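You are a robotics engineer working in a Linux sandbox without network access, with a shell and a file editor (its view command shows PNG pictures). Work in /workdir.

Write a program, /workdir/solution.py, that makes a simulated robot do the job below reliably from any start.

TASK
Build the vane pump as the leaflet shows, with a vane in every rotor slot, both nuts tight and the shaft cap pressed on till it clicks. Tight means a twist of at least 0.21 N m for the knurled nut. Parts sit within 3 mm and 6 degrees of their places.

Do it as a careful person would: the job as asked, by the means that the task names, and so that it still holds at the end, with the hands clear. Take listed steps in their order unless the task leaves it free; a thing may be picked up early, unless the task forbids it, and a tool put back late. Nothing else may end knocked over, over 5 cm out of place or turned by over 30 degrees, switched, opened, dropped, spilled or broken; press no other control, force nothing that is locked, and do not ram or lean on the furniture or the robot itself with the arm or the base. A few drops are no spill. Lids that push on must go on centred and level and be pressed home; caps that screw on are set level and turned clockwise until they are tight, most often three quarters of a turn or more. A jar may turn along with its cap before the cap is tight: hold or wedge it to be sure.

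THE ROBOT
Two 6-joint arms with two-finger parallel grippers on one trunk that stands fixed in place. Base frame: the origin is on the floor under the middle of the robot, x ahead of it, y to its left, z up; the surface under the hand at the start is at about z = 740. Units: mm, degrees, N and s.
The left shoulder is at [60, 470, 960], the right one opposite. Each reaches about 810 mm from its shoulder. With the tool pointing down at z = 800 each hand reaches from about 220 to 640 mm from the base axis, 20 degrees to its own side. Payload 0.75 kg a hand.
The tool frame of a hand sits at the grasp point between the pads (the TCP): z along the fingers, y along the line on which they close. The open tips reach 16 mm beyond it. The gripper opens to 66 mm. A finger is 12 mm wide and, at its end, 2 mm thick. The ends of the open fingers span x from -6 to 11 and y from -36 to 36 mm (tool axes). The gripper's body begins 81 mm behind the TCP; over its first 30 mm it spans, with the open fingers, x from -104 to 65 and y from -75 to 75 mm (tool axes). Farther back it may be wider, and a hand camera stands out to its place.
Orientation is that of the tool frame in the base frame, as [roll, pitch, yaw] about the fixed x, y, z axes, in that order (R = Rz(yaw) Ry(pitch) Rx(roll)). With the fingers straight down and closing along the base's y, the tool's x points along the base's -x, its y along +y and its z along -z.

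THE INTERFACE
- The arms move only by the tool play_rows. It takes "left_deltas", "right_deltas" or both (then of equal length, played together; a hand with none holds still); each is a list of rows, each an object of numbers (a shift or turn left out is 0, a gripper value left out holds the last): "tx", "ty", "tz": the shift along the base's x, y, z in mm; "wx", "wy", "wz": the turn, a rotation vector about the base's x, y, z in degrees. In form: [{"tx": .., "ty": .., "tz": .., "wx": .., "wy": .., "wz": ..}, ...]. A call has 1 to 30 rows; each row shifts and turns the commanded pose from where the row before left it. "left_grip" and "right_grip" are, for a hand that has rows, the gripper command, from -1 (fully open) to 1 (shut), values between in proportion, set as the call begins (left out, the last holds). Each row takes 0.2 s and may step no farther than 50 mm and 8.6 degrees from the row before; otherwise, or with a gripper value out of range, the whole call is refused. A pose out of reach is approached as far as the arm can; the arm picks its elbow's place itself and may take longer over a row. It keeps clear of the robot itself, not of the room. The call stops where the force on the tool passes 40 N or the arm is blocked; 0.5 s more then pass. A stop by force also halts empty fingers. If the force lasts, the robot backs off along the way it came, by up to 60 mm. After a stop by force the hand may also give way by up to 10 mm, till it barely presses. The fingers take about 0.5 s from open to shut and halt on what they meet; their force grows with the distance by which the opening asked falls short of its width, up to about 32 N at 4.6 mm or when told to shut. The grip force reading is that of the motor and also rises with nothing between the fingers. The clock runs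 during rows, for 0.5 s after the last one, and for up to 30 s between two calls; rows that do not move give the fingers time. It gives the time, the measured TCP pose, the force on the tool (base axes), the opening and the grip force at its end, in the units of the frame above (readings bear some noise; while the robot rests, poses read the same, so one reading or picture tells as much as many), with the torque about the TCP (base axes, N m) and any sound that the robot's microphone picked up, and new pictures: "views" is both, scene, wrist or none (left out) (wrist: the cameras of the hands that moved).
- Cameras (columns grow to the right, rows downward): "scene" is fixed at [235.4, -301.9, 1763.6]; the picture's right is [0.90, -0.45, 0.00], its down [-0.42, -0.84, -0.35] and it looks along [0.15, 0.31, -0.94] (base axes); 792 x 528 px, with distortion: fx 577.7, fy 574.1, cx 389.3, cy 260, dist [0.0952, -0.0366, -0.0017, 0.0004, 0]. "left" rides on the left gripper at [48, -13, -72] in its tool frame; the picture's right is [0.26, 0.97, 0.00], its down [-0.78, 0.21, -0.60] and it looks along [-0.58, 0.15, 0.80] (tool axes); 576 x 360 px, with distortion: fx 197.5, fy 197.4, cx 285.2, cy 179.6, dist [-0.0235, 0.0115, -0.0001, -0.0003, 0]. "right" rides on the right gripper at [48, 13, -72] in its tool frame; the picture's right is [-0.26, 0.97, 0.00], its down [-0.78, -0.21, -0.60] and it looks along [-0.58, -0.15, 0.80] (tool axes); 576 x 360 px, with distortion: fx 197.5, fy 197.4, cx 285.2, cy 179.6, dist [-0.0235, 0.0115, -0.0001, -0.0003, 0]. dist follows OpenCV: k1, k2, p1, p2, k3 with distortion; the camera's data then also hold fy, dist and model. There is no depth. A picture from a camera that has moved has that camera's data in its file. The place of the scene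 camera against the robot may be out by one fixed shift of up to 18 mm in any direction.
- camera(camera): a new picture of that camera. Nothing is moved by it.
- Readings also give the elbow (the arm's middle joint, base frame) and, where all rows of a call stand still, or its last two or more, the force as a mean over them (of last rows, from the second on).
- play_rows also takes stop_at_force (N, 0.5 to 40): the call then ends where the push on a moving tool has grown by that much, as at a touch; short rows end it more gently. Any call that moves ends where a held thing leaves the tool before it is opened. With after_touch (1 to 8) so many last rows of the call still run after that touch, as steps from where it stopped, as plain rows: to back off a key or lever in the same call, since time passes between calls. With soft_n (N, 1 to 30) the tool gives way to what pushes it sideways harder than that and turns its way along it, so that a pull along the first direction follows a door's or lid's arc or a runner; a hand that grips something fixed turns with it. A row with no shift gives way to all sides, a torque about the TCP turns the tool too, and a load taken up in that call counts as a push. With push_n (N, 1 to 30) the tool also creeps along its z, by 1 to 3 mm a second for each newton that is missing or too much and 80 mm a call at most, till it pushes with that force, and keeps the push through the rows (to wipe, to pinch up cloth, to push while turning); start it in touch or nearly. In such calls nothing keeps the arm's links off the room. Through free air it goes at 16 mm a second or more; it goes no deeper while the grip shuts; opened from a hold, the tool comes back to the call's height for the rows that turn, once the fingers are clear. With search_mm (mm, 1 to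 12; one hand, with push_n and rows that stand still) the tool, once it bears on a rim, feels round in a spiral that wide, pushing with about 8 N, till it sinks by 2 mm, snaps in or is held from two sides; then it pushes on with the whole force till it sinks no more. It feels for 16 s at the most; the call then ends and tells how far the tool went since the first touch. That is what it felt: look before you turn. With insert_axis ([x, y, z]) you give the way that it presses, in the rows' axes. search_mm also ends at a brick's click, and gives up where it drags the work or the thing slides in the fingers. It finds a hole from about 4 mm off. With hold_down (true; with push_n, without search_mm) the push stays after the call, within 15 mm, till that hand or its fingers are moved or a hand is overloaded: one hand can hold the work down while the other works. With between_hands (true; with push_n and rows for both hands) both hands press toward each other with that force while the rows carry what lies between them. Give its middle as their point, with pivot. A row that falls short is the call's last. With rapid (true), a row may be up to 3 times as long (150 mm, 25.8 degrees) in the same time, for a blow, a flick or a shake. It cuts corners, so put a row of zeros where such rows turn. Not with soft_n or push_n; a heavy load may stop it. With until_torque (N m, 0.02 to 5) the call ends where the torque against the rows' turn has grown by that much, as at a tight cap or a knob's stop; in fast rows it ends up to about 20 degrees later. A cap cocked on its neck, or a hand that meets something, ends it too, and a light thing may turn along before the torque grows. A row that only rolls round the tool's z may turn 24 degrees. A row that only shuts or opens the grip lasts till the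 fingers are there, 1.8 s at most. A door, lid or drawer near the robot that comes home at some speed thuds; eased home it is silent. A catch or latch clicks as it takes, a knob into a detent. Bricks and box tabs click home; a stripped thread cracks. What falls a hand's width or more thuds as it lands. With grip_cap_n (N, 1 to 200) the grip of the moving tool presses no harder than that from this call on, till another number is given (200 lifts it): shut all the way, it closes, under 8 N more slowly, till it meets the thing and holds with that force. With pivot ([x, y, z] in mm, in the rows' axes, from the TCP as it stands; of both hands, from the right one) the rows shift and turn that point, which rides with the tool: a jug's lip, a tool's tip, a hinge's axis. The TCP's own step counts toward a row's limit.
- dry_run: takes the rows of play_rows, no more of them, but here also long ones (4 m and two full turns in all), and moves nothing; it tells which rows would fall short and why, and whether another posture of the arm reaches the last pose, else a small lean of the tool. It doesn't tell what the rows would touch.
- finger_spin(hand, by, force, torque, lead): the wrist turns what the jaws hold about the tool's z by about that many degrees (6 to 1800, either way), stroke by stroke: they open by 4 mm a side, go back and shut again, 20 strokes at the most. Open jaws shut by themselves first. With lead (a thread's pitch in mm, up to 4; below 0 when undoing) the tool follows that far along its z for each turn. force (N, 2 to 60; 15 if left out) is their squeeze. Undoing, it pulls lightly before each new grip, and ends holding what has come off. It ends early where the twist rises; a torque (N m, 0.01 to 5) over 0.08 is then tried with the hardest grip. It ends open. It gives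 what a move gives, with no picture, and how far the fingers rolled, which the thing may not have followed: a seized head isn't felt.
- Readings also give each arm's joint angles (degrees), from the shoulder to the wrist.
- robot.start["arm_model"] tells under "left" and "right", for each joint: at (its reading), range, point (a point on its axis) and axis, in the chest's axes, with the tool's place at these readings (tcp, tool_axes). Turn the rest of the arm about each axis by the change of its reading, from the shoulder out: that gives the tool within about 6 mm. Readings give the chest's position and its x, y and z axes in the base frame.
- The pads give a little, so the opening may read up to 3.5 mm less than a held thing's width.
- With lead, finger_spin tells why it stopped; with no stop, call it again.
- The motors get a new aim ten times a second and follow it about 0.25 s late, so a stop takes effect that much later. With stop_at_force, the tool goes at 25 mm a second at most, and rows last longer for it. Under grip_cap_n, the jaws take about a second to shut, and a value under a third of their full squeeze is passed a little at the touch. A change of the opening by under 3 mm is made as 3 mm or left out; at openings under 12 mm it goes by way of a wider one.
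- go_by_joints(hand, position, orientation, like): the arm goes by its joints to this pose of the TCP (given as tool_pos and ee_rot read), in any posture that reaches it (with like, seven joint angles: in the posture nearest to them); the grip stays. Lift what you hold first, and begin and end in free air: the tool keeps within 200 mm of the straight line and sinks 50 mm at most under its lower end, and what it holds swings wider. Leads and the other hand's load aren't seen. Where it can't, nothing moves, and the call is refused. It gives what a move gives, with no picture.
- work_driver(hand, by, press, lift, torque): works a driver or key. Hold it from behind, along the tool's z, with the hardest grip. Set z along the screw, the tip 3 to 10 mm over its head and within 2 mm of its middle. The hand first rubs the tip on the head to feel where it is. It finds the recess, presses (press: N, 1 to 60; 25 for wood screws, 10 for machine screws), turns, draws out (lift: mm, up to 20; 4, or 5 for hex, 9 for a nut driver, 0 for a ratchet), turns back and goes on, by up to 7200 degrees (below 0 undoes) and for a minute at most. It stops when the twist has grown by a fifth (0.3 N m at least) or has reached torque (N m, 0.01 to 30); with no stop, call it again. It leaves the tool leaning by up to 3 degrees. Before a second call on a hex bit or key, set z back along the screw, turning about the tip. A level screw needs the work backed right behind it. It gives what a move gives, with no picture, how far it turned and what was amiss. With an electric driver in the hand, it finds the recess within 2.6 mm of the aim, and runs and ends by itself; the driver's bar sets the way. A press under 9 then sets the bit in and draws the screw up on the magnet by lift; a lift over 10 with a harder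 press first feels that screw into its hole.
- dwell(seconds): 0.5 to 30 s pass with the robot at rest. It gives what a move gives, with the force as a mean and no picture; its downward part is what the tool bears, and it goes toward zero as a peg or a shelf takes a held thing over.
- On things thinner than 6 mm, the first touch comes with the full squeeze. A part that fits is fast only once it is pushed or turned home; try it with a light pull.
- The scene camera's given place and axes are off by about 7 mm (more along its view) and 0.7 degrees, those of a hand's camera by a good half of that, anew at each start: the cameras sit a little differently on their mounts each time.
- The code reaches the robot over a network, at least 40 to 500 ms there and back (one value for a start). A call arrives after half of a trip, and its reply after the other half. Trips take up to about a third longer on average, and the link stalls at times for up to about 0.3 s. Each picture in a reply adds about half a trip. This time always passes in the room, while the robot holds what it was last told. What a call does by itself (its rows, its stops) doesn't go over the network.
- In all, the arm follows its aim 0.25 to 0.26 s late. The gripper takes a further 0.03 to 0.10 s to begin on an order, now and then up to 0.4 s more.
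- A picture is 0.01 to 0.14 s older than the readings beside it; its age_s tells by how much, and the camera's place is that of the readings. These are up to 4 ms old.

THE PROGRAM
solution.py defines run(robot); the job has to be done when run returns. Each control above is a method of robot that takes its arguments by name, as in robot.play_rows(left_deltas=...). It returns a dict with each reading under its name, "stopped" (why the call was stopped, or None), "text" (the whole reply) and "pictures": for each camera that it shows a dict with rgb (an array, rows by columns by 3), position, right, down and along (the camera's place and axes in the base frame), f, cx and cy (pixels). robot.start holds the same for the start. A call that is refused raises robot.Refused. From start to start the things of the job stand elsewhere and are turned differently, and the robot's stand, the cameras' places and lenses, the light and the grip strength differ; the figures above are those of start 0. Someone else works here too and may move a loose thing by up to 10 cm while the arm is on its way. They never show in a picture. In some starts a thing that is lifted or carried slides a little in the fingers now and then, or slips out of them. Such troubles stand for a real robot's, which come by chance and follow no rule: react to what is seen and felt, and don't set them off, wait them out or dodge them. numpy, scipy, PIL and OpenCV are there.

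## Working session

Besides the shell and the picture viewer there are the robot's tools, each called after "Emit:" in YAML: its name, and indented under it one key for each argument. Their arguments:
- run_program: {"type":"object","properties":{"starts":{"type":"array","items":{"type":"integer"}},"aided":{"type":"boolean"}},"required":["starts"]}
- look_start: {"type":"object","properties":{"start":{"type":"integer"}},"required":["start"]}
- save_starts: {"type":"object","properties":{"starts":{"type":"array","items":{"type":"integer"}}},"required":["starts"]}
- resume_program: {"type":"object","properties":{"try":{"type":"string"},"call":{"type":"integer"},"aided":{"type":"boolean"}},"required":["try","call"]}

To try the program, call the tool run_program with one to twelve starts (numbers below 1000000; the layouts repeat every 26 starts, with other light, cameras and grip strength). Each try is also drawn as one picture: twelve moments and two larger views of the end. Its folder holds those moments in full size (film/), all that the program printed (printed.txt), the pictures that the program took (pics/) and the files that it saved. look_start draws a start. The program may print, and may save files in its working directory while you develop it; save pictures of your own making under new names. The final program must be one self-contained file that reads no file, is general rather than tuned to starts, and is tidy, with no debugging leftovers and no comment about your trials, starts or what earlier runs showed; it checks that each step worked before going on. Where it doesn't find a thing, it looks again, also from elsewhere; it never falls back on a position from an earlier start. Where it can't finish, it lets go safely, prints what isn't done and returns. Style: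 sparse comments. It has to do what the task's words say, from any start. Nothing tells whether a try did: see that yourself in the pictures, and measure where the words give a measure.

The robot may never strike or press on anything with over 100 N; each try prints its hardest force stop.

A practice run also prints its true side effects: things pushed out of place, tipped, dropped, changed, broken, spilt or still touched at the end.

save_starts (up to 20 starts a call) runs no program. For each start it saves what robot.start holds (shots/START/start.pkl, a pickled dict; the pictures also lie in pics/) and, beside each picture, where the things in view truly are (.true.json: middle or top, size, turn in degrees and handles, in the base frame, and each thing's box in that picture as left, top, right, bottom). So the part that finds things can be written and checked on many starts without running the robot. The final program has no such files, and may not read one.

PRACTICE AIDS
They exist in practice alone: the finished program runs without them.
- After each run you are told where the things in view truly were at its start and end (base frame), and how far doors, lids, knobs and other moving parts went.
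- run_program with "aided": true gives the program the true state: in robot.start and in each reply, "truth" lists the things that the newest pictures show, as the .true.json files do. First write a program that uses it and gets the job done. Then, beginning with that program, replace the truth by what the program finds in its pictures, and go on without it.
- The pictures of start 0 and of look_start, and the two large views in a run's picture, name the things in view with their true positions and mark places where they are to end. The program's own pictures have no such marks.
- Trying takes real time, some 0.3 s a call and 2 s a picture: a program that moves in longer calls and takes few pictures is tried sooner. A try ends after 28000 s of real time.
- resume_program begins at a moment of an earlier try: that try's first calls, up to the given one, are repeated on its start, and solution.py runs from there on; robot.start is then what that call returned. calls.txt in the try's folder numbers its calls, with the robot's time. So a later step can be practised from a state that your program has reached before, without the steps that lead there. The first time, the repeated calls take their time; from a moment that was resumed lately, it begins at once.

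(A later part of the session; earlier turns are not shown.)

```bash
cd /workdir; ls; wc -l src/*.py my/*.py; cat my/build.sh; cat my/hooks.py; cat my/x4.py
```

```text
my
pics
runs
shots
solution.py
src
start0
   117 src/a_geom.py
   126 src/b_shape.py
   157 src/c_parts.py
   179 src/d_view.py
    62 src/e_kin.py
   316 src/f_world.py
   184 src/g_arm.py
   159 src/h_plan.py
   212 src/i_cell.py
   284 src/j_hands.py
   173 src/k_build.py
    54 my/arm0.py
    17 my/basepos.py
     7 my/crop.py
     3 my/dev.py
    59 my/fing.py
    93 my/hooks.py
    30 my/ideal.py
    63 my/kin.py
    17 my/mo.py
    13 my/mont.py
    25 my/t.py
    15 my/tab.py
    51 my/tools.py
    72 my/vis0.py
     6 my/x1.py
     7 my/x2.py
    60 my/x3.py
    10 my/x4.py
    22 my/x_cal.py
    16 my/x_noise.py
  2609 total
#!/bin/bash
# build.sh [experiment file]: dev build with hooks; no argument: the clean program
cd /workdir
if [ -z "$1" ]; then cat src/*.py > solution.py; else cat src/*.py my/hooks.py "$1" > solution.py; fi
python -c "import ast;ast.parse(open('/workdir/solution.py').read())"
# dev instrumentation, appended after the sources
exec(open('/workdir/my/tools.py').read())
import traceback,copy
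LOG=open('log.txt','w',buffering=1)
def S(v,n=1): return '['+' '.join(('%.*f'%(n,x)).replace('-0.0','0').replace('.0','') if n==1 else '%.*f'%(n,x) for x in v)+']'
def log(*a): print('%6.1f'%NOW[0],*a,file=LOG)
NOW=[0.];CALLS=[0];LOOKS=[0];TRUTH=[None];MOVES=[];T0=time.process_time()
class Spy:
    def __init__(s,robot): s._r=robot;s.start=robot.start;s.Refused=robot.Refused
    def __getattr__(s,name):
        f=getattr(s._r,name)
        def call(**k):
            r=f(**k);CALLS[0]+=1;NOW[0]=r.get('time',NOW[0])
            if r.get('truth'): TRUTH[0]=r['truth']
            if r.get('stopped'): log('STOPPED',name,r['stopped'])
            for l in r.get('text','').split('\n'):
                if any(w in l.lower() for w in ('sound','heard','click','thud','crack','slip','left the tool','microphone')): log('TEXT',l[:200])
            return r
        return call
_follow=Arm.follow
def follow(s,path,free=True,push=0.0,**o):
    o['push']=push
    q0=s.hand.q.copy();a0=s.aim.copy();err=s.hand.error().copy();lag=s.lag.copy();r=_follow(s,path,free,**o)
    goal=forward(s.name,np.array(path[-1]));d=delta(goal,forward(s.name,s.hand.q+err))
    MOVES.append((s.name,free,s.weight,q0,a0,np.array(path)-err,s.aim.copy(),s.hand.q.copy(),lag,r['stopped']))
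    log(' mv',s.name[0],len(path),('' if free else 'c')+(' p%g'%o['push'] if o.get('push') else ''),S(goal[:3,3],0),'miss',S(d[:3]),'%.1f'%norm(d[3:]),'Fz %.0f'%r[s.name+'_force'][2])
    return r
Arm.follow=follow
_grip=Arm.grip
def grip(s,w,*a,**k):
    p=s.pose();r=_grip(s,w,*a,**k);log(' grip',s.name[0],w,'->',r,S(delta(p,s.pose())[:3]));return r
Arm.grip=grip
_snap=Cell.snap
def snap(c,*arms):
    r=_snap(c,*arms);c._pics=r;return r
Cell.snap=snap
def nm(t): return t.kind.name.split()[-1 if t.kind in (PIN,BASE,RING) else 0][:6]
def draw(c,arm,name,text=''):
    v=c.views[arm];w=c.world;cam=arm.hand.camera
    S=w.sights(v,cam,[t for t in w.known() if t is not c.leaflet])
    im=overlay(v,[si.project(w.relative(cam,t)[0])[0] for t,si in S.items()],size=1152,centre=v.size/2,half=288,dot=3,gamma=.75)[216:936]
    cv2.putText(im,name+' '+text,(4,20),0,.7,(0,0,0),4);cv2.putText(im,name+' '+text,(4,20),0,.7,(255,255,255),1)
    os.makedirs('ov',exist_ok=True);cv2.imwrite(f'ov/{name}.jpg',im[:,:,::-1],[1,88])
def state(c):
    r,v,p=c.robot,c.views,getattr(c,'_pics',None);c.robot,c.views,c._pics=None,{},None
    try: return dumps(c)
    finally: c.robot,c.views,c._pics=r,v,p
import io
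class _P(pickle.Pickler):
    def persistent_id(s,o):
        if isinstance(o,Kind): return 'K'+o.name
        if isinstance(o,type) and o.__name__ in globals() and globals()[o.__name__] is o and o.__name__ not in ('Rotation',): return 'C'+o.__name__
    def reducer_override(s,o):
        if type(o).__name__ in globals() and globals()[type(o).__name__] is type(o) and not isinstance(o,(type,Kind)) and hasattr(o,'__dict__'): return (object.__new__,(type(o),),o.__dict__)
        return NotImplemented
class _U(pickle.Unpickler):
    def persistent_load(s,i):
        return globals()[i[1:]] if i[0]=='C' else [k for k in globals().values() if isinstance(k,Kind) and k.name==i[1:]][0]
def dumps(o):
    f=io.BytesIO();_P(f).dump(o);return f.getvalue()
def loads(b): return _U(io.BytesIO(b)).load()
_fit=Cell.fit_view
def fit_view(c,arm,*a,**k):
    if not getattr(c,'_fresh',0): return _fit(c,arm,*a,**k)
    p=arm.pose();r=_fit(c,arm,*a,**k)
    c._note.append(f'{arm.name[0]}{S(delta(p,arm.pose())[:3])}');return r
Cell.fit_view=fit_view
_look=Cell.look
def look(c,arms,*focus,**k):
    LOOKS[0]+=1;n=LOOKS[0];c._note=[];c._fresh=0;st=state(c);c._fresh=1;t0=time.process_time()
    seen=_look(c,arms,*focus,**k);c._fresh=0
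    os.makedirs('st',exist_ok=True)
    pickle.dump((st,{a.name:({**p,'rgb':cv2.imencode('.png',p['rgb'])[1]},a.hand.q,a.hand.opening) for a,p in c._pics.items()},TRUTH[0],[c.world.things.index(t) for t in focus]),open(f'st/{n:03d}.pkl','wb'))
    show=list(dict.fromkeys([t.root() for t in focus]+list(focus)+[a.load for a in c.arms.values() if a.load]))
    log('look',n,' '.join(c._note),' '.join('%s:%.2f/%d'%(nm(t),t.score,t.size) for t in show),*['held %s t%.1f inB %s'%(S(a.load.M[:3,3]),tilt_of(a.load.pose()),S(local_delta(c.base.pose(),a.load.pose())[[0,1,2,5]])) for a in c.arms.values() if a.load])
    for a in arms: draw(c,a,f'{n:03d}{a.name[0]}')
    return seen
Cell.look=look
def mark(c,name):
    os.makedirs('ck',exist_ok=True);pickle.dump((state(c),CALLS[0],LOOKS[0]),open(f'ck/{name}.pkl','wb'));log('=== checkpoint',name,'call',CALLS[0],'cpu %.0f'%(time.process_time()-T0))
    pickle.dump(MOVES,open('moves.pkl','wb'))
def restore(path,robot):
    st,CALLS[0],LOOKS[0]=pickle.load(open(path,'rb'));c=loads(st);c.robot=robot;return c
def true_of(name,near):
    T=[t for t in TRUTH[0] or [] if t['name']==name]
    if not T: return '-'
    t=min(T,key=lambda t:norm(np.array(t['centre'])-near));return 'TRUE %s yaw %d tilt %d'%(S(t['centre'],0),t['yaw'],t['tilt'])
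START=int(os.getcwd().split('start')[-1]) if 'start' in os.getcwd() else -1

def print(*a,**k):
    import builtins
    if START<0 or 'file' in k: return builtins.print(*a,**k)
    log('PRINT',*a)
def todo(c,names=None,first=0):
    for i,(name,thing,step) in enumerate(c.steps()):
        if i>=first and (names is None or i in names): c.do(name,thing,step);mark(c,'s%02d'%i)
PLAN={0:[2,5,12,13,14],12:[2,5,12,13,14],13:[2,5,13],1:[0,2,5],9:[2,3,4,5,6,7,8],6:[2,3,4,5,11,10,9]}
def run(robot):
    c=Builder(Spy(robot))
    try:
        c.survey();mark(c,'survey');todo(c,PLAN.get(START))
    except Exception: log(traceback.format_exc())
    mark(c,'end')
```

```bash
cd /workdir; cat src/a_geom.py src/b_shape.py src/c_parts.py
```

```text
"""Builds the vane pump: one hand carries and fits each part while the other watches it."""
import collections
import functools
import itertools

import cv2
import numpy as np
from scipy.spatial import ConvexHull
from scipy.spatial.distance import cdist
from scipy.spatial.transform import Rotation

# ---------------------------------------------------------------- geometry (mm, degrees)

TABLE = 740.0
UP = np.array([0.0, 0.0, 1.0])
DEG = np.pi / 180
norm = np.linalg.norm


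def rx(a):
    c, s = np.cos(a * DEG), np.sin(a * DEG)
    return np.array([[1, 0, 0], [0, c, -s], [0, s, c]])


def ry(a):
    c, s = np.cos(a * DEG), np.sin(a * DEG)
    return np.array([[c, 0, s], [0, 1, 0], [-s, 0, c]])


def rz(a):
    c, s = np.cos(a * DEG), np.sin(a * DEG)
    return np.array([[c, -s, 0], [s, c, 0], [0, 0, 1]])


def frame(p=(0, 0, 0), R=None):
    M = np.eye(4)
    M[:3, 3] = p
    if R is not None:
        M[:3, :3] = R
    return M


def flat(x=0.0, y=0.0, z=0.0, yaw=0.0):
    return frame((x, y, z), rz(yaw))


def inv(M):
    return frame(-M[:3, :3].T @ M[:3, 3], M[:3, :3].T)


def xf(M, P):
    return np.asarray(P, float) @ M[:3, :3].T + M[:3, 3]


def turn(w):
    return cv2.Rodrigues(np.asarray(w, float) * DEG)[0]


def delta(A, B):
    """Shift and turn, in the outer axes, that take pose A to pose B."""
    w = cv2.Rodrigues(B[:3, :3] @ A[:3, :3].T)[0][:, 0] / DEG
    return np.concatenate([B[:3, 3] - A[:3, 3], w])


def moved(A, d):
    return frame(A[:3, 3] + d[:3], turn(d[3:]) @ A[:3, :3])


def nudge(d):
    return frame(d[:3], turn(d[3:]))


def local_delta(A, B):
    return delta(np.eye(4), inv(A) @ B)


def shifted(A, d):
    return frame(A[:3, 3] + d, A[:3, :3])


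def raised(A, h):
    return shifted(A, UP * h)


def skew(v):
    return np.array([[0, -v[2], v[1]], [v[2], 0, -v[0]], [-v[1], v[0], 0]])


def adjoint(M):
    """Takes a small shift and turn in M's axes to the outer axes."""
    out = np.zeros((6, 6))
    out[:3, :3] = out[3:, 3:] = M[:3, :3]
    out[:3, 3:] = skew(M[:3, 3]) @ M[:3, :3] * DEG
    return out


def wrap(a, period=360):
    return (a + period / 2) % period - period / 2


def heading(v):
    return np.arctan2(v[1], v[0]) / DEG


def yaw_of(M):
    return heading(M[:3, 0])


def tilt_of(M):
    return np.arccos(np.clip(M[2, 2], -1, 1)) / DEG


def tool(p, azimuth, tilt):
    """Tool pose whose fingers point down and, by tilt, toward azimuth."""
    return frame(p, rz(azimuth) @ ry(-tilt) @ np.diag([-1.0, 1.0, -1.0]))


# ---------------------------------------------------------------- shapes

SPACING = 2.0
FAN = np.arange(16) * np.pi / 8
FACES = np.vstack([np.c_[np.cos(FAN), np.sin(FAN), 0 * FAN], UP, -UP])


class Solid:
    """A convex body, A p <= b; inset is how far inside it its own edge samples may lie."""

    def __init__(self, A, b, centre, radius, inset=0.0):
        self.A, self.b, self.centre, self.radius, self.inset = A, b, np.asarray(centre, float), radius, inset

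    def at(self, M, grow=0.0):
        A = self.A @ M[:3, :3].T
        return Solid(A, self.b + A @ M[:3, 3] + grow, xf(M, self.centre), self.radius + 2 * grow, self.inset)

    def distance(self, P):
        return (P @ self.A.T - self.b).max(-1)

    def hides(self, eye, P):
        rate = (P - eye) @ self.A.T
        t = (self.b - self.inset - 0.45 - self.A @ eye) / np.where(np.abs(rate) < 1e-9, 1e-9, rate)
        return np.where(rate < 0, t, 0).max(1).clip(0) < np.where(rate >= 0, t, 1).min(1).clip(None, 1)


def hidden(solids, eye, P):
    """Which of the points P lie behind any of the solids, seen from eye."""
    out = np.zeros(len(P), bool)
    if len(P) and solids:
        ray, c = P - eye, np.array([s.centre for s in solids]) - eye
        along, length = c @ ray.T, (ray * ray).sum(1)
        t = np.clip(along / length, 0, 1)
        near = (c * c).sum(1)[:, None] - 2 * t * along + t * t * length < np.array([[s.radius ** 2] for s in solids])
        for k in np.flatnonzero(near.any(1)):
            i = np.flatnonzero(near[k] & ~out)
            out[i] = solids[k].hides(eye, P[i])
    return out


class Shape:
    """A thing as edge samples (to fit it), solids and skin points (for sight lines and clearance)."""

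    def __init__(self):
        self.P, self.D, self.skin = np.zeros((0, 3)), np.zeros((0, 3)), np.zeros((0, 3))
        self.solids, self.drums = [], []

    def line(self, a, b):
        a, b = np.asarray(a, float), np.asarray(b, float)
        n = int(norm(b - a) / SPACING + 0.5)
        if n:
            self.P = np.vstack([self.P, a + np.outer((np.arange(n) + 0.5) / n, b - a)])
            self.D = np.vstack([self.D, np.tile((b - a) / norm(b - a), (n, 1))])
        return self

    def path(self, points):
            self.line(a, b)
        return self

    def arc(self, at, r, z, a0=0, a1=360, r2=None):
        r2 = r2 or r
        n = max(int((a1 - a0) * DEG * r / SPACING + 0.5), int((a1 - a0) / 30), 1)
        a = (a0 + (np.arange(n) + 0.5) / n * (a1 - a0)) * DEG
        D = np.c_[-r * np.sin(a), r2 * np.cos(a), 0 * a]
        self.P = np.vstack([self.P, np.c_[at[0] + r * np.cos(a), at[1] + r2 * np.sin(a), 0 * a + z]])
        self.D = np.vstack([self.D, D / norm(D, axis=1)[:, None]])
        return self

    def loop(self, hx, hy, r, z, at=(0, 0)):
        x, y = at
        for k, (sx, sy) in enumerate(((1, 1), (-1, 1), (-1, -1), (1, -1))):
            if r > 1:
                self.arc((x + sx * (hx - r), y + sy * (hy - r)), r, z, 90 * k, 90 * k + 90)
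        for s in (1, -1):
            self.line((x - hx + r, y + s * hy, z), (x + hx - r, y + s * hy, z))
            self.line((x + s * hx, y - hy + r, z), (x + s * hx, y + hy - r, z))
        return self

    def block(self, hx, hy, r, z0, z1, at=(0, 0), edges='tbs', bevel=0.0):
        """Upright block with round corners; edges names what shows of it: top, bottom, sides."""
        for name, z in (('t', z1 - bevel), ('b', z0 + bevel)):
            if name in edges:
                self.loop(hx - bevel, hy - bevel, max(r - bevel, 0), z, at)
        centre, hz = np.array([*at, (z0 + z1) / 2]), (z1 - z0) / 2
        A = FACES if r > 1 else FACES[[0, 4, 8, 12, 16, 17]]
        self.solids.append(Solid(A, np.abs(A) @ (hx - r, hy - r, hz - r) + r + A @ centre, centre,
                                 norm([hx, hy, hz]), bevel))
        if 's' in edges:
            self.drums.append((centre, hx, hy, hz - bevel, r))
        rim = Shape().loop(hx, hy, r, 0, at).P[::2]
        levels = np.linspace(z1, z0, int(2 * hz / (6 if hx < 8 else 25)) + 2)
        self.skin = np.vstack([self.skin] + [rim + UP * z for z in levels])
        return self

    def rod(self, r, z0, z1, at=(0, 0), edges='tbs', bevel=0.0):
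        return self.block(r, r, r, z0, z1, at, edges, bevel)

    def hull(self, points):
        points = np.array(points, float)
        planes = np.unique(ConvexHull(points).equations.round(3), axis=0)
        centre = (points.min(0) + points.max(0)) / 2
        self.solids.append(Solid(planes[:, :3], -planes[:, 3], centre, norm(points - centre, axis=1).max()))
        self.skin = np.vstack([self.skin, points])
        return self

    def outline(self, eye):
        """Edge samples, with the side outlines as they show from eye."""
        P, D = [self.P], [self.D]
        for centre, hx, hy, hz, r in self.drums:
            e = eye - centre
            n = max(int(2 * hz / SPACING), 1)
            z = ((np.arange(n) + 0.5) / n * 2 - 1) * max(hz - 0.7, 0)
            for sx, sy in ((1, 1), (-1, 1), (-1, -1), (1, -1)):
                cx, cy = sx * (hx - r), sy * (hy - r)
                d = np.hypot(e[0] - cx, e[1] - cy)
                if d < r + 0.5:
                    continue
                for side in (1, -1):
                    a = np.arctan2(e[1] - cy, e[0] - cx) + side * np.arccos(r / d)
                    if np.cos(a) * sx >= 0 and np.sin(a) * sy >= 0:
                        P.append(centre + (cx + r * np.cos(a), cy + r * np.sin(a), 0) + np.outer(z, UP))
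                        D.append(np.tile(UP, (n, 1)))
        return np.vstack(P), np.vstack(D)


# ---------------------------------------------------------------- the things of the job

STUDS = ((35, 13), (-35, -13))
DOWELS = ((-35, 13), (35, -13))
STUD_TOP = 61.0
BODY_TOP = TABLE + 62
OPEN = 66.0


class Hold:
    """A way to take a thing: across width, at x on its long axis, with the fingertips down to height."""

    def __init__(self, width, height, azimuths=(0,), curved=False, x=0.0, tilts=(-40, 65), price=0.0):
        self.width, self.height, self.azimuths, self.curved = width, height, np.array(azimuths), curved
        self.x, self.tilts, self.price = x, tilts, price
        self.wide, self.loose = min(width + (12 if x else 18), OPEN), min(max(width + 7, 13), OPEN)


class Kind:
    """A kind of thing. Its frame stands at the middle of its foot; spots are points of its colour.

    It looks the same turned by period (0: round). It is fitted by its first hold; the others only move it."""

    def __init__(self, name, shape, colour, spots, period, weight=0.0, *holds):
        self.name, self.shape, self.colour, self.period = name, shape, colour, period
        self.spots, self.weight, self.holds = np.array(spots, float), weight, holds
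        self.low, self.high = shape.skin.min(0), shape.skin.max(0)
        self.height = self.high[2]
        self.middle = (self.low + self.high) / 2
        self.radius = norm(self.high - self.middle)


def grid(xs, ys, zs):
    return list(itertools.product(xs, ys, zs))


def plate(height, bevel, bore=None, ports=False):
    s = Shape().block(48, 29, 15.5, 0, height, bevel=bevel)
    for z in (0, height):
        for stud, dowel in zip(STUDS, DOWELS):
            s.arc(stud, 4.4, z).arc(dowel, 3.2, z)
        if bore:
            s.arc((0, 0), bore[0], z, r2=bore[1])
        for x, y, _ in grid((-15, 15), (-8.8, 8.8), [0] * ports):
            s.arc((x, y), 2.2, z)
    return s


def body():
    s = Shape().block(48, 29, 15.5, -10.5, 0, edges='ts', bevel=0.2).block(47, 28, 15, -47, -10.5, edges='')
    s.block(87.3, 57.2, 4.5, -62, -47, edges='t').block(71, 25, 10, -47, -38, edges='').arc((0, 0), 7.1, 0)
    for stud, dowel, side in zip(STUDS, DOWELS, (1, -1)):
        s.rod(3.8, 0, STUD_TOP - 1.5, stud, 's').rod(2.75, STUD_TOP - 1.5, STUD_TOP, stud, 't').arc(dowel, 3.05, 0)
        s.block(11, 5, 0, -35, -13, (19 * side, -34), edges='')
        s.path([(19.1 * side + 9.5 * np.cos(a), -39.7, 9.5 * np.sin(a) - 24.1) for a in np.arange(0, 361, 15) * DEG])
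        s.path([(x * side, -29.1, z) for x, z in ((10.8, -2.8), (27.1, -2.8), (27.1, -10.4), (10.8, -10.4), (10.8, -2.8))])
    return s


def rotor():
    s = Shape().rod(21.5, 0, 22, edges='s', bevel=0.3)
    for k in range(6):
        M = flat(yaw=60 * k)
        s.arc((0, 0), 21.2, 21.7, 60 * k + 8, 60 * k + 52).arc((0, 0), 21.2, 0.3, 60 * k + 7, 60 * k + 53)
        s.path(xf(M, [(21, 2.5, 21.7), (9.5, 2.5, 21.7), (9.5, -2.5, 21.7), (21, -2.5, 21.7)]))
        s.path(xf(M, [(6.4, 3.6, 21.7), (6.4, -3.6, 21.7)]))
        for side in (2.3, -2.3):
            s.path(xf(M, [(21.4, side, 1), (21.4, side, 21)]))
    return s


def board():
    s = Shape().block(124, 98, 0, 0, 10)
    for x in (-89, -41, 41, 89):
        s.block(4, 90, 0, 10, 18, (x, 0), edges='t')
    return s


def leaflet():
    corners = [(x, y, z) for x, z in ((0, 0), (149, 257)) for y in (-210, 210)]
    s = Shape().path([corners[k] for k in (0, 1, 3, 2, 0)]).hull(corners + [(200, -210, 0), (200, 210, 0)])
    s.skin = np.vstack([s.skin, s.P[::4]])
    return s


def plate_spots(z):
    return grid((-40, -24, 0, 24, 40), (-22, 22), [z]) + grid((-42, -28, 28, 42), [0], [z])


BASE = Kind('pump body', body(), 'dark', grid((-75, -40, 0, 40, 75), (-51, 49), [-47]) + grid((-80, 80), (-30, 0, 30), [-47]), 180)
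TRAY = Kind('tray', Shape().block(110, 63, 5, 0, 26, bevel=0.3), 'blue',
            grid(range(-100, 101, 40), (-56, -20, 10, 56), [26]), 360)
BOARD = Kind('board', board(), 'wood', grid((-114, -65, -15, 15, 65, 114), (-92, -50, 0, 50, 92), [10]), 180)
LEAFLET = Kind('leaflet', leaflet(), 'paper', [(0.58 * z, y, z) for z in (8, 60, 120, 180) for y in range(-195, 196, 65)], 360)
PIN = Kind('dowel pin', Shape().rod(3, 0, 56, bevel=0.35), 'metal', grid([0], [0], range(4, 56, 6)), 0, 0.1,
           Hold(6, 45, curved=True))
SHAFT = Kind('shaft', Shape().rod(7, 0, 30, bevel=0.5).rod(6.5, 30, 52, edges='s').rod(5.8, 52, 94, edges='ts', bevel=0.5),
             'metal', grid([0], [0], range(5, 94, 7)), 60, 0.5, Hold(11.6, 70, range(0, 60, 10), True))
ROTOR = Kind('rotor', rotor(), 'metal', [rz(30 + 60 * k) @ (15, 0, 22) for k in range(6)], 60, 1.5,
             Hold(43, 10, (-10, 0, 10), True))
VANE = Kind('vane', Shape().block(5.8, 2.1, 0, 0, 22, bevel=0.25), 'brown', grid((-3, 3), [0], (4, 11, 18)), 180, 0.0,
            Hold(4.2, 13.5))
BRONZE = Kind('bronze plate', plate(8, 0.3, (7.5, 7.5), True), 'bronze', plate_spots(8), 180, 2.0, Hold(58, 1))
RING = Kind('cam ring', plate(22, 0.3, (25.7, 22.6)), 'iron', grid((-42, -30, 30, 42), (-21, 0, 21), [22]), 180, 3.0,
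            Hold(58, 8), Hold(24, 12, (90, -90), x=36, tilts=(-15, 20), price=1.5))
STEEL = Kind('steel plate', plate(8, 0.3, (6.5, 6.5), True), 'grey', plate_spots(8), 180, 2.0, Hold(58, 1))
COVER = Kind('cover', plate(13, 0.6).rod(14.3, 13, 18.5, bevel=0.3).arc((0, 0), 5.9, 18.5), 'pale', plate_spots(13), 180, 1.5,
             Hold(58, 2.5), Hold(28.6, 13, range(0, 180, 20), True, tilts=(-30, 40), price=1.0))
NUT = Kind('nut', Shape().rod(14, 10, 22, bevel=0.6).rod(8.7, 0, 10, edges='bs').arc((0, 0), 4.1, 22), 'brass',
           grid((-8, 8), (-8, 8), [17]) + [(0, 0, 12)], 0, 0.3, Hold(28, 11.5, curved=True))
CAP = Kind('cap', Shape().rod(9, 0, 16, bevel=0.6), 'red', grid((-4, 4), (-4, 4), [10]), 0, 0.0, Hold(18, 5, curved=True))
PLATES = (BRONZE, RING, STEEL, COVER)

TRAY_PLACES = ([(PIN, flat(x, 39, 10)) for x in (-90, -50)] + [(SHAFT, flat(0, 39, 4)), (ROTOR, flat(70, 33, 26))]
               + [(VANE, flat(x, -43, 19, 90)) for x in range(-90, 91, 36)])
BOARD_PLACES = [(BRONZE, flat(65, -52, 18)), (STEEL, flat(65, 52, 18))]

# Colours as middle and spread of log(red / green), log(blue / green) and log(green).
COLOURS = {
    'blue': ((-0.42, 0.58, 4.4), (0.3, 0.25, 1.0)),
    'wood': ((0.3, -0.52, 4.8), (0.14, 0.25, 0.7)),
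    'bronze': ((0.4, -0.8, 4.7), (0.17, 0.33, 0.8)),
    'brown': ((0.5, -0.4, 4.0), (0.24, 0.4, 0.9)),
    'brass': ((0.12, -0.9, 4.9), (0.14, 0.32, 0.8)),
    'red': ((1.1, -0.1, 4.1), (0.42, 0.25, 0.9)),
    'dark': ((0.0, 0.02, 3.5), (0.16, 0.16, 0.6)),
    'iron': ((-0.02, 0.02, 3.9), (0.16, 0.16, 0.7)),
    'grey': ((0.0, 0.02, 4.7), (0.12, 0.15, 0.55)),
    'pale': ((0.0, -0.03, 5.2), (0.1, 0.14, 0.45)),
    'paper': ((0.02, -0.08, 5.3), (0.1, 0.13, 0.4)),
    'metal': ((-0.05, -0.03, 4.8), (0.16, 0.16, 0.8)),
}

# ---------------------------------------------------------------- the hand, in its tool frame

PINCH = np.array([3.1, 0.0, 12.0])
CAMERA = {'right': frame((48.3, 12.8, -72.3), Rotation.from_matrix(
    [[-0.2561, -0.7757, -0.5768], [0.9667, -0.2056, -0.1527], [0, -0.5967, 0.8025]]).as_matrix())}
CAMERA['left'] = np.diag([1, -1, 1, 1]) @ CAMERA['right'] @ np.diag([-1, 1, 1, 1])


@functools.lru_cache(None)
def hand_shape(opening):
    s = Shape()
    for side in (1, -1):
        def finger(points):
            return (np.array(points, float) + (0, opening / 2, 0)) * (1, side, 1)
        s.path(finger([(8.6, 3.3, 14.0), (17.7, 23.4, -32.0)])).path(finger([(-2.6, 0.2, 13.9), (-25.7, 6.7, -50.2)]))
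        s.path(finger([(7.2, -0.05, 16.3), (-0.8, -0.05, 16.3)]))
        waist = grid((19.4, -22.3), (5.7, 27.2), [-40.5])
        s.hull(finger(grid((8.1, -1.8), (0, 2.3), [16.3]) + waist))
        s.hull(finger(waist + [(x, y, z) for x, z in ((29, -44), (36, -56), (35, -72), (20, -84), (-32, -65), (-28, -84))
                               for y in (6, 32)]))
    s.hull(grid((-38, 38), (-80, 80), (-77, -130))).hull(grid((30, 69), (-30, 30), (-70, -116)))
    return s.hull(grid((-109, -30), (-30, 30), (-80, -160))).hull(grid((-40, 40), (-40, 40), (-130, -230)))
```

```bash
cd /workdir; cat src/d_view.py src/e_kin.py
```

```text
# ---------------------------------------------------------------- pictures

class View:
    """One picture: its lens, its stated pose and its fields of edges and colours."""

    def __init__(self, picture, tones=(0, 255)):
        self.rgb = np.asarray(picture['rgb'])
        self.size = np.array(self.rgb.shape[1::-1])
        u, _, vt = np.linalg.svd(np.array([picture['right'], picture['down'], picture['along']], float).T)
        self.pose = frame(picture['position'], u @ vt)
        self.K = np.array([[picture['f'], 0, picture['cx']],
                           [0, picture.get('fy', picture['f']), picture['cy']], [0, 0, 1]], float)
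        self.dist = np.array(picture.get('dist', np.zeros(5)), float)
        self.limit = (self.rays([(0, 0), self.size])[:, :2] ** 2).sum(1).max() * 1.1
        soft = cv2.GaussianBlur(np.sqrt(np.clip(self.rgb, *tones).astype(np.float32) + 10) * 16, (0, 0), 0.75)
        gx, gy = (cv2.Scharr(soft, -1, *d, scale=1 / 32) for d in ((1, 0), (0, 1)))
        self.energy = np.dstack([(gx * gx - gy * gy).sum(2), (2 * gx * gy).sum(2)])
        strength = np.hypot(self.energy[..., 0], self.energy[..., 1])
        self.faint = max(2.6 * np.sqrt(np.median(strength[::3, ::3])), 3.0)
        self.field = self.energy / (strength + (1.5 * self.faint) ** 2)[..., None]
        self.colours = {}

    def likeness(self, colour):
        if colour not in self.colours:
            r, g, b = cv2.split(np.log(cv2.GaussianBlur(self.rgb.astype(np.float32), (0, 0), 0.7) + 4))
            off = sum(((c - m) / s) ** 2 for c, m, s in zip((r - g, b - g, g), *COLOURS[colour]))
            self.colours[colour] = 1 / (1 + (off / 4) ** 3)
        return self.colours[colour]

    def sample(self, image, C):
        uv = np.clip(self.pixels(C) + 0.5, 0, self.size - 1).astype(int)
        return image[uv[..., 1], uv[..., 0]]

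    def ground_edges(self, C):
        """The field of edge directions in the axes of a grid of points C."""
        uv = self.pixels(C)
        e = self.sample(cv2.GaussianBlur(self.field, (0, 0), 1.0), C) * self.shows(C)[..., None]
        half = np.arctan2(e[..., 1], e[..., 0]) / 2
        nx, ny = ((np.gradient(uv, axis=k) * np.stack([np.cos(half), np.sin(half)], -1)).sum(-1) for k in (1, 0))
        out = np.dstack([nx * nx - ny * ny, 2 * nx * ny]) * (norm(e, axis=-1) / (nx * nx + ny * ny + 1e-9))[..., None]
        return cv2.GaussianBlur(out.astype(np.float32), (0, 0), 0.7)

    def pixels(self, C):
        z = np.maximum(C[..., 2], 1e-3)
        x, y = C[..., 0] / z, C[..., 1] / z
        r = np.minimum(x * x + y * y, self.limit)
        k1, k2, p1, p2, k3 = self.dist
        g = 1 + r * (k1 + r * (k2 + r * k3))
        return np.stack([self.K[0, 0] * (x * g + 2 * p1 * x * y + p2 * (r + 2 * x * x)) + self.K[0, 2],
                         self.K[1, 1] * (y * g + p1 * (r + 2 * y * y) + 2 * p2 * x * y) + self.K[1, 2]], -1)

    def rays(self, uv):
        n = cv2.undistortPoints(np.array(uv, float).reshape(-1, 1, 2), self.K, self.dist)[:, 0]
        return np.c_[n, np.ones(len(n))]

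    def shows(self, C):
        uv = self.pixels(C)
        return (C[..., 2] > 15) & (uv > 3).all(-1) & (uv < self.size - 4).all(-1)

    def normals(self, C, D):
        """Pixels of edge samples, the edges' normals there and the pixel length each stands for."""
        uv, ahead = self.pixels(np.stack([C, C + 0.05 * D]))
        t = (ahead - uv) * 20
        length = norm(t, axis=-1) + 1e-9
        return uv, t[..., ::-1] * (1, -1) / length[..., None], length * SPACING

    def edges_near(self, uv, n, spread):
        """Offset along n of the likeliest edge near each pixel, and the trust in it."""
        reach = int(2.2 * spread + 2)
        d = np.arange(-reach, reach + 0.1, 0.5)
        at = (uv[:, None] + d[None, :, None] * n[:, None]).astype(np.float32)
        e = cv2.remap(self.energy, at[..., 0], at[..., 1], cv2.INTER_CUBIC)
        g = np.sqrt(np.maximum(e[..., 0] * (n[:, :1] ** 2 - n[:, 1:] ** 2) + e[..., 1] * 2 * n[:, :1] * n[:, 1:], 0))
        a, b, c = g[:, :-2], g[:, 1:-1], g[:, 2:]
        peak = (b >= a) & (b > c)
        offset = d[1:-1] + peak * 0.25 * (a - c) / np.minimum(a - 2 * b + c, -1e-6)
        trust = peak * b * b / (b * b + self.faint ** 2) * np.exp(-0.5 * (offset / spread) ** 2)
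        pick = np.arange(len(uv)), (trust * (b + 3 * self.faint) ** 0.3).argmax(1)
        return offset[pick], trust[pick]


class Sight:
    """Edge samples P, D of a thing that should show in a view; M below is its pose in the camera."""

    def __init__(self, view, P, D, weight):
        self.view, self.P, self.D, self.weight = view, P, D, weight
        self.size = weight.sum()

    @classmethod
    def of(cls, view, shape, M, screens=(), most=300):
        """screens are solids, in the camera's frame, that may hide the shape."""
        eye = inv(M)[:3, 3]
        P, D = shape.outline(eye)
        keep = view.shows(xf(M, P)) & ~hidden(shape.solids, eye, P)
        P, D = P[keep], D[keep]
        length = view.normals(xf(M, P), D @ M[:3, :3].T)[2]
        step = max(2.0, length.sum() / most)
        keep = np.diff(np.floor(np.cumsum(length) / step), prepend=0) > 0
        keep[keep] = ~hidden(screens, np.zeros(3), xf(M, P[keep]))
        return cls(view, P[keep], D[keep], np.clip(length[keep], step, max(step, 6.0)) / 4)

    def project(self, M):
        return self.view.normals(xf(M, self.P), self.D @ M[:3, :3].T)[:2]

    def score(self, M, spread=1.0):
        """Share of the edges that the picture bears out."""
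        if len(self.P) < 4:
            return 0.0
        return np.average(self.view.edges_near(*self.project(M), spread)[1], weights=self.weight)

    def slopes(self, M, n):
        """How far each sample moves along n for a small shift and turn of the thing in its own axes."""
        C = xf(M, self.P)
        a = n * self.view.K[[0, 1], [0, 1]] / C[:, 2:]
        a = np.c_[a, -(a * C[:, :2]).sum(1) / C[:, 2]] @ M[:3, :3]
        return np.c_[a, np.cross(self.P, a) * DEG]

    def blur(self, M, cov):
        """How many pixels the edges may be off, given the pose's covariance."""
        J = self.slopes(M, self.project(M)[1])
        return np.sqrt(np.percentile(((J @ cov) * J).sum(1), 80).clip(0))

    def terms(self, M, spread):
        uv, n = self.project(M)
        offset, trust = self.view.edges_near(uv, n, spread)
        J = self.slopes(M, n)
        w = trust * self.weight / (0.6 + 0.5 * spread ** 2)
        return J.T @ (J * w[:, None]), J.T @ (w * offset)

    def settle(self, M, prior, cov, spreads):
        """Pose near M that fits the edges best, drawn toward prior by its covariance."""
        for spread in spreads:
            H, g = self.terms(M, spread)
            M = M @ nudge(np.linalg.solve(np.eye(6) + cov @ H, cov @ g - local_delta(prior, M)))
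        return M

    def shifts(self, M, reach, count=3):
        """Poses like M, shifted in the picture by up to reach, that lie best on its edges: (score, pose)."""
        uv, n = self.project(M)
        field = cv2.copyMakeBorder(self.view.field, reach, reach, reach, reach, cv2.BORDER_CONSTANT)
        windows = np.lib.stride_tricks.sliding_window_view(field, (2 * reach + 1,) * 2, axis=(0, 1))
        u, v = np.clip(uv.round(), 0, self.view.size - 1).astype(int).T
        direction = np.c_[n[:, 0] ** 2 - n[:, 1] ** 2, 2 * n[:, 0] * n[:, 1]] * (self.weight / self.size)[:, None]
        total = cv2.GaussianBlur(np.tensordot(direction.astype(np.float32), windows[v, u], 2), (0, 0), 0.9)
        v, u = np.nonzero(total >= cv2.dilate(total, np.ones((5, 5))))
        found, middle = [], uv.mean(0)
        for i in np.argsort(-total[v, u])[:count]:
            a, b = (r / norm(r) for r in self.view.rays([middle, middle + (u[i] - reach, v[i] - reach)]))
            found.append((total[v[i], u[i]], frame(R=turn(np.cross(a, b) / DEG)) @ M))
        return found

    def search(self, prior, cov, tries=4):
        """The pose within the prior's covariance that the picture bears out best, and its score."""
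        blur, starts = self.blur(prior, cov), [prior]
        information = np.linalg.inv(cov + np.eye(6) * 1e-3)

        def surprise(M):
            d = local_delta(prior, M)
            return d @ information @ d

        if blur > 1.6:
            J = self.slopes(prior, self.project(prior)[1])
            n = self.project(prior)[1]
            J -= n @ np.linalg.lstsq(n, J, rcond=1e-3)[0]
            root = np.linalg.cholesky(cov + np.eye(6) * 1e-6)
            _, warp, modes = np.linalg.svd(J @ root / np.sqrt(len(J)), full_matrices=False)
            steps = [np.linspace(-2.2, 2.2, 2 * min(int(w / 1.3), most) + 1) if w > 1.3 else [0]
                     for w, most in zip(warp, (3, 1))]
            found = []
            for a in itertools.product(*steps):
                for value, M in self.shifts(prior @ nudge(root @ modes[:2].T @ a), int(min(3 * blur + 2, 45))):
                    found.append((value - 0.004 * np.dot(a, a), M))
            starts += [M for _, M in sorted(found, key=lambda f: -f[0])[:tries]]
        wide = min(max(blur, 1.3), 3.0)
        poses = [self.settle(M, prior, cov, (wide, wide, 0.5 * wide + 0.6, 1.3, 1.1)) for M in starts]
        scores = [self.score(M) - surprise(M) * min(0.006, 0.25 / self.size) for M in poses]
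        return poses[int(np.argmax(scores))], max(scores)


# ---------------------------------------------------------------- the arms' kinematics

SIDES = {'left': 1, 'right': -1}
LOWEST = np.array([-120, -70, 31, -170, 12, -170.0])
HIGHEST = np.array([120, 67, 170, 170, 122, 170.0])
CRANK, BONE, WRIST = 59.55, 300.0, 199.8
FLANGE = ry(90)


def shoulder(hand):
    return np.array([60, 470.0 * SIDES[hand], 960])


def chain(hand, q):
    """The tool's pose, and each joint's axis and a point on it."""
    s = -SIDES[hand]
    R1 = rz(s * q[0]) @ ry(q[1])
    R3 = R1 @ ry(q[2] - 90)
    R4 = R3 @ rx(s * q[3])
    R6 = R4 @ ry(q[4]) @ rx(s * q[5])
    top = shoulder(hand)
    elbow = top + R1 @ (CRANK, 0, BONE)
    wrist = elbow + R3[:, 0] * BONE
    axes = np.array([s * UP, R1[:, 1], R1[:, 1], s * R3[:, 0], R4[:, 1], s * R6[:, 0]])
    return frame(wrist + R6[:, 0] * WRIST, R6 @ FLANGE), axes, np.array([top, top, elbow, wrist, wrist, wrist])


def forward(hand, q):
    return chain(hand, q)[0]


def jacobian(hand, q, point):
    """Shift of a point that rides with the tool, and the tool's turn, per degree of each joint."""
    _, axes, points = chain(hand, q)
    return np.vstack([np.cross(axes, point - points).T * DEG, axes.T])


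def inverse(hand, M):
    """Joint angles for one tool pose or a stack of them, with the wrist bent down; NaN out of reach."""
    s = -SIDES[hand]
    w = M[..., :3, 3] - M[..., :3, 2] * WRIST - shoulder(hand)
    d, upper, crank = norm(w, axis=-1), np.hypot(CRANK, BONE), np.arctan2(CRANK, BONE)
    with np.errstate(invalid='ignore'):
        q2 = np.pi + crank - np.arccos((upper ** 2 + BONE ** 2 - d * d) / (2 * BONE * upper))
        q1 = (np.arctan2(np.hypot(w[..., 0], w[..., 1]), w[..., 2]) - crank
              - np.arccos((upper ** 2 + d * d - BONE ** 2) / (2 * upper * d)))
    q0, pitch = np.arctan2(w[..., 1], w[..., 0]), q1 + q2 - np.pi / 2
    x = np.stack([np.cos(q0) * np.cos(pitch), np.sin(q0) * np.cos(pitch), -np.sin(pitch)], -1)
    y = np.stack([-np.sin(q0), np.cos(q0), 0 * q0], -1)
    W = np.stack([x, y, np.cross(x, y)], -2) @ M[..., :3, :3] @ FLANGE.T
    return np.stack([s * q0, q1, q2, s * np.arctan2(W[..., 1, 0], -W[..., 2, 0]), np.arccos(np.clip(W[..., 0, 0], -1, 1)),
                     s * np.arctan2(W[..., 0, 1], W[..., 0, 2])], -1) / DEG


def strain(q):
    """0 for an easy posture, rising toward the joints' ends, full stretch and a straight wrist; inf beyond."""
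    with np.errstate(invalid='ignore'):
        room = np.minimum(q - LOWEST, HIGHEST - q)
        cost = (np.maximum(1 - room / (10, 8, 25, 25, 18, 15), 0) ** 2).sum(-1)
        return np.where((room >= 0).all(-1), cost, np.inf)
```

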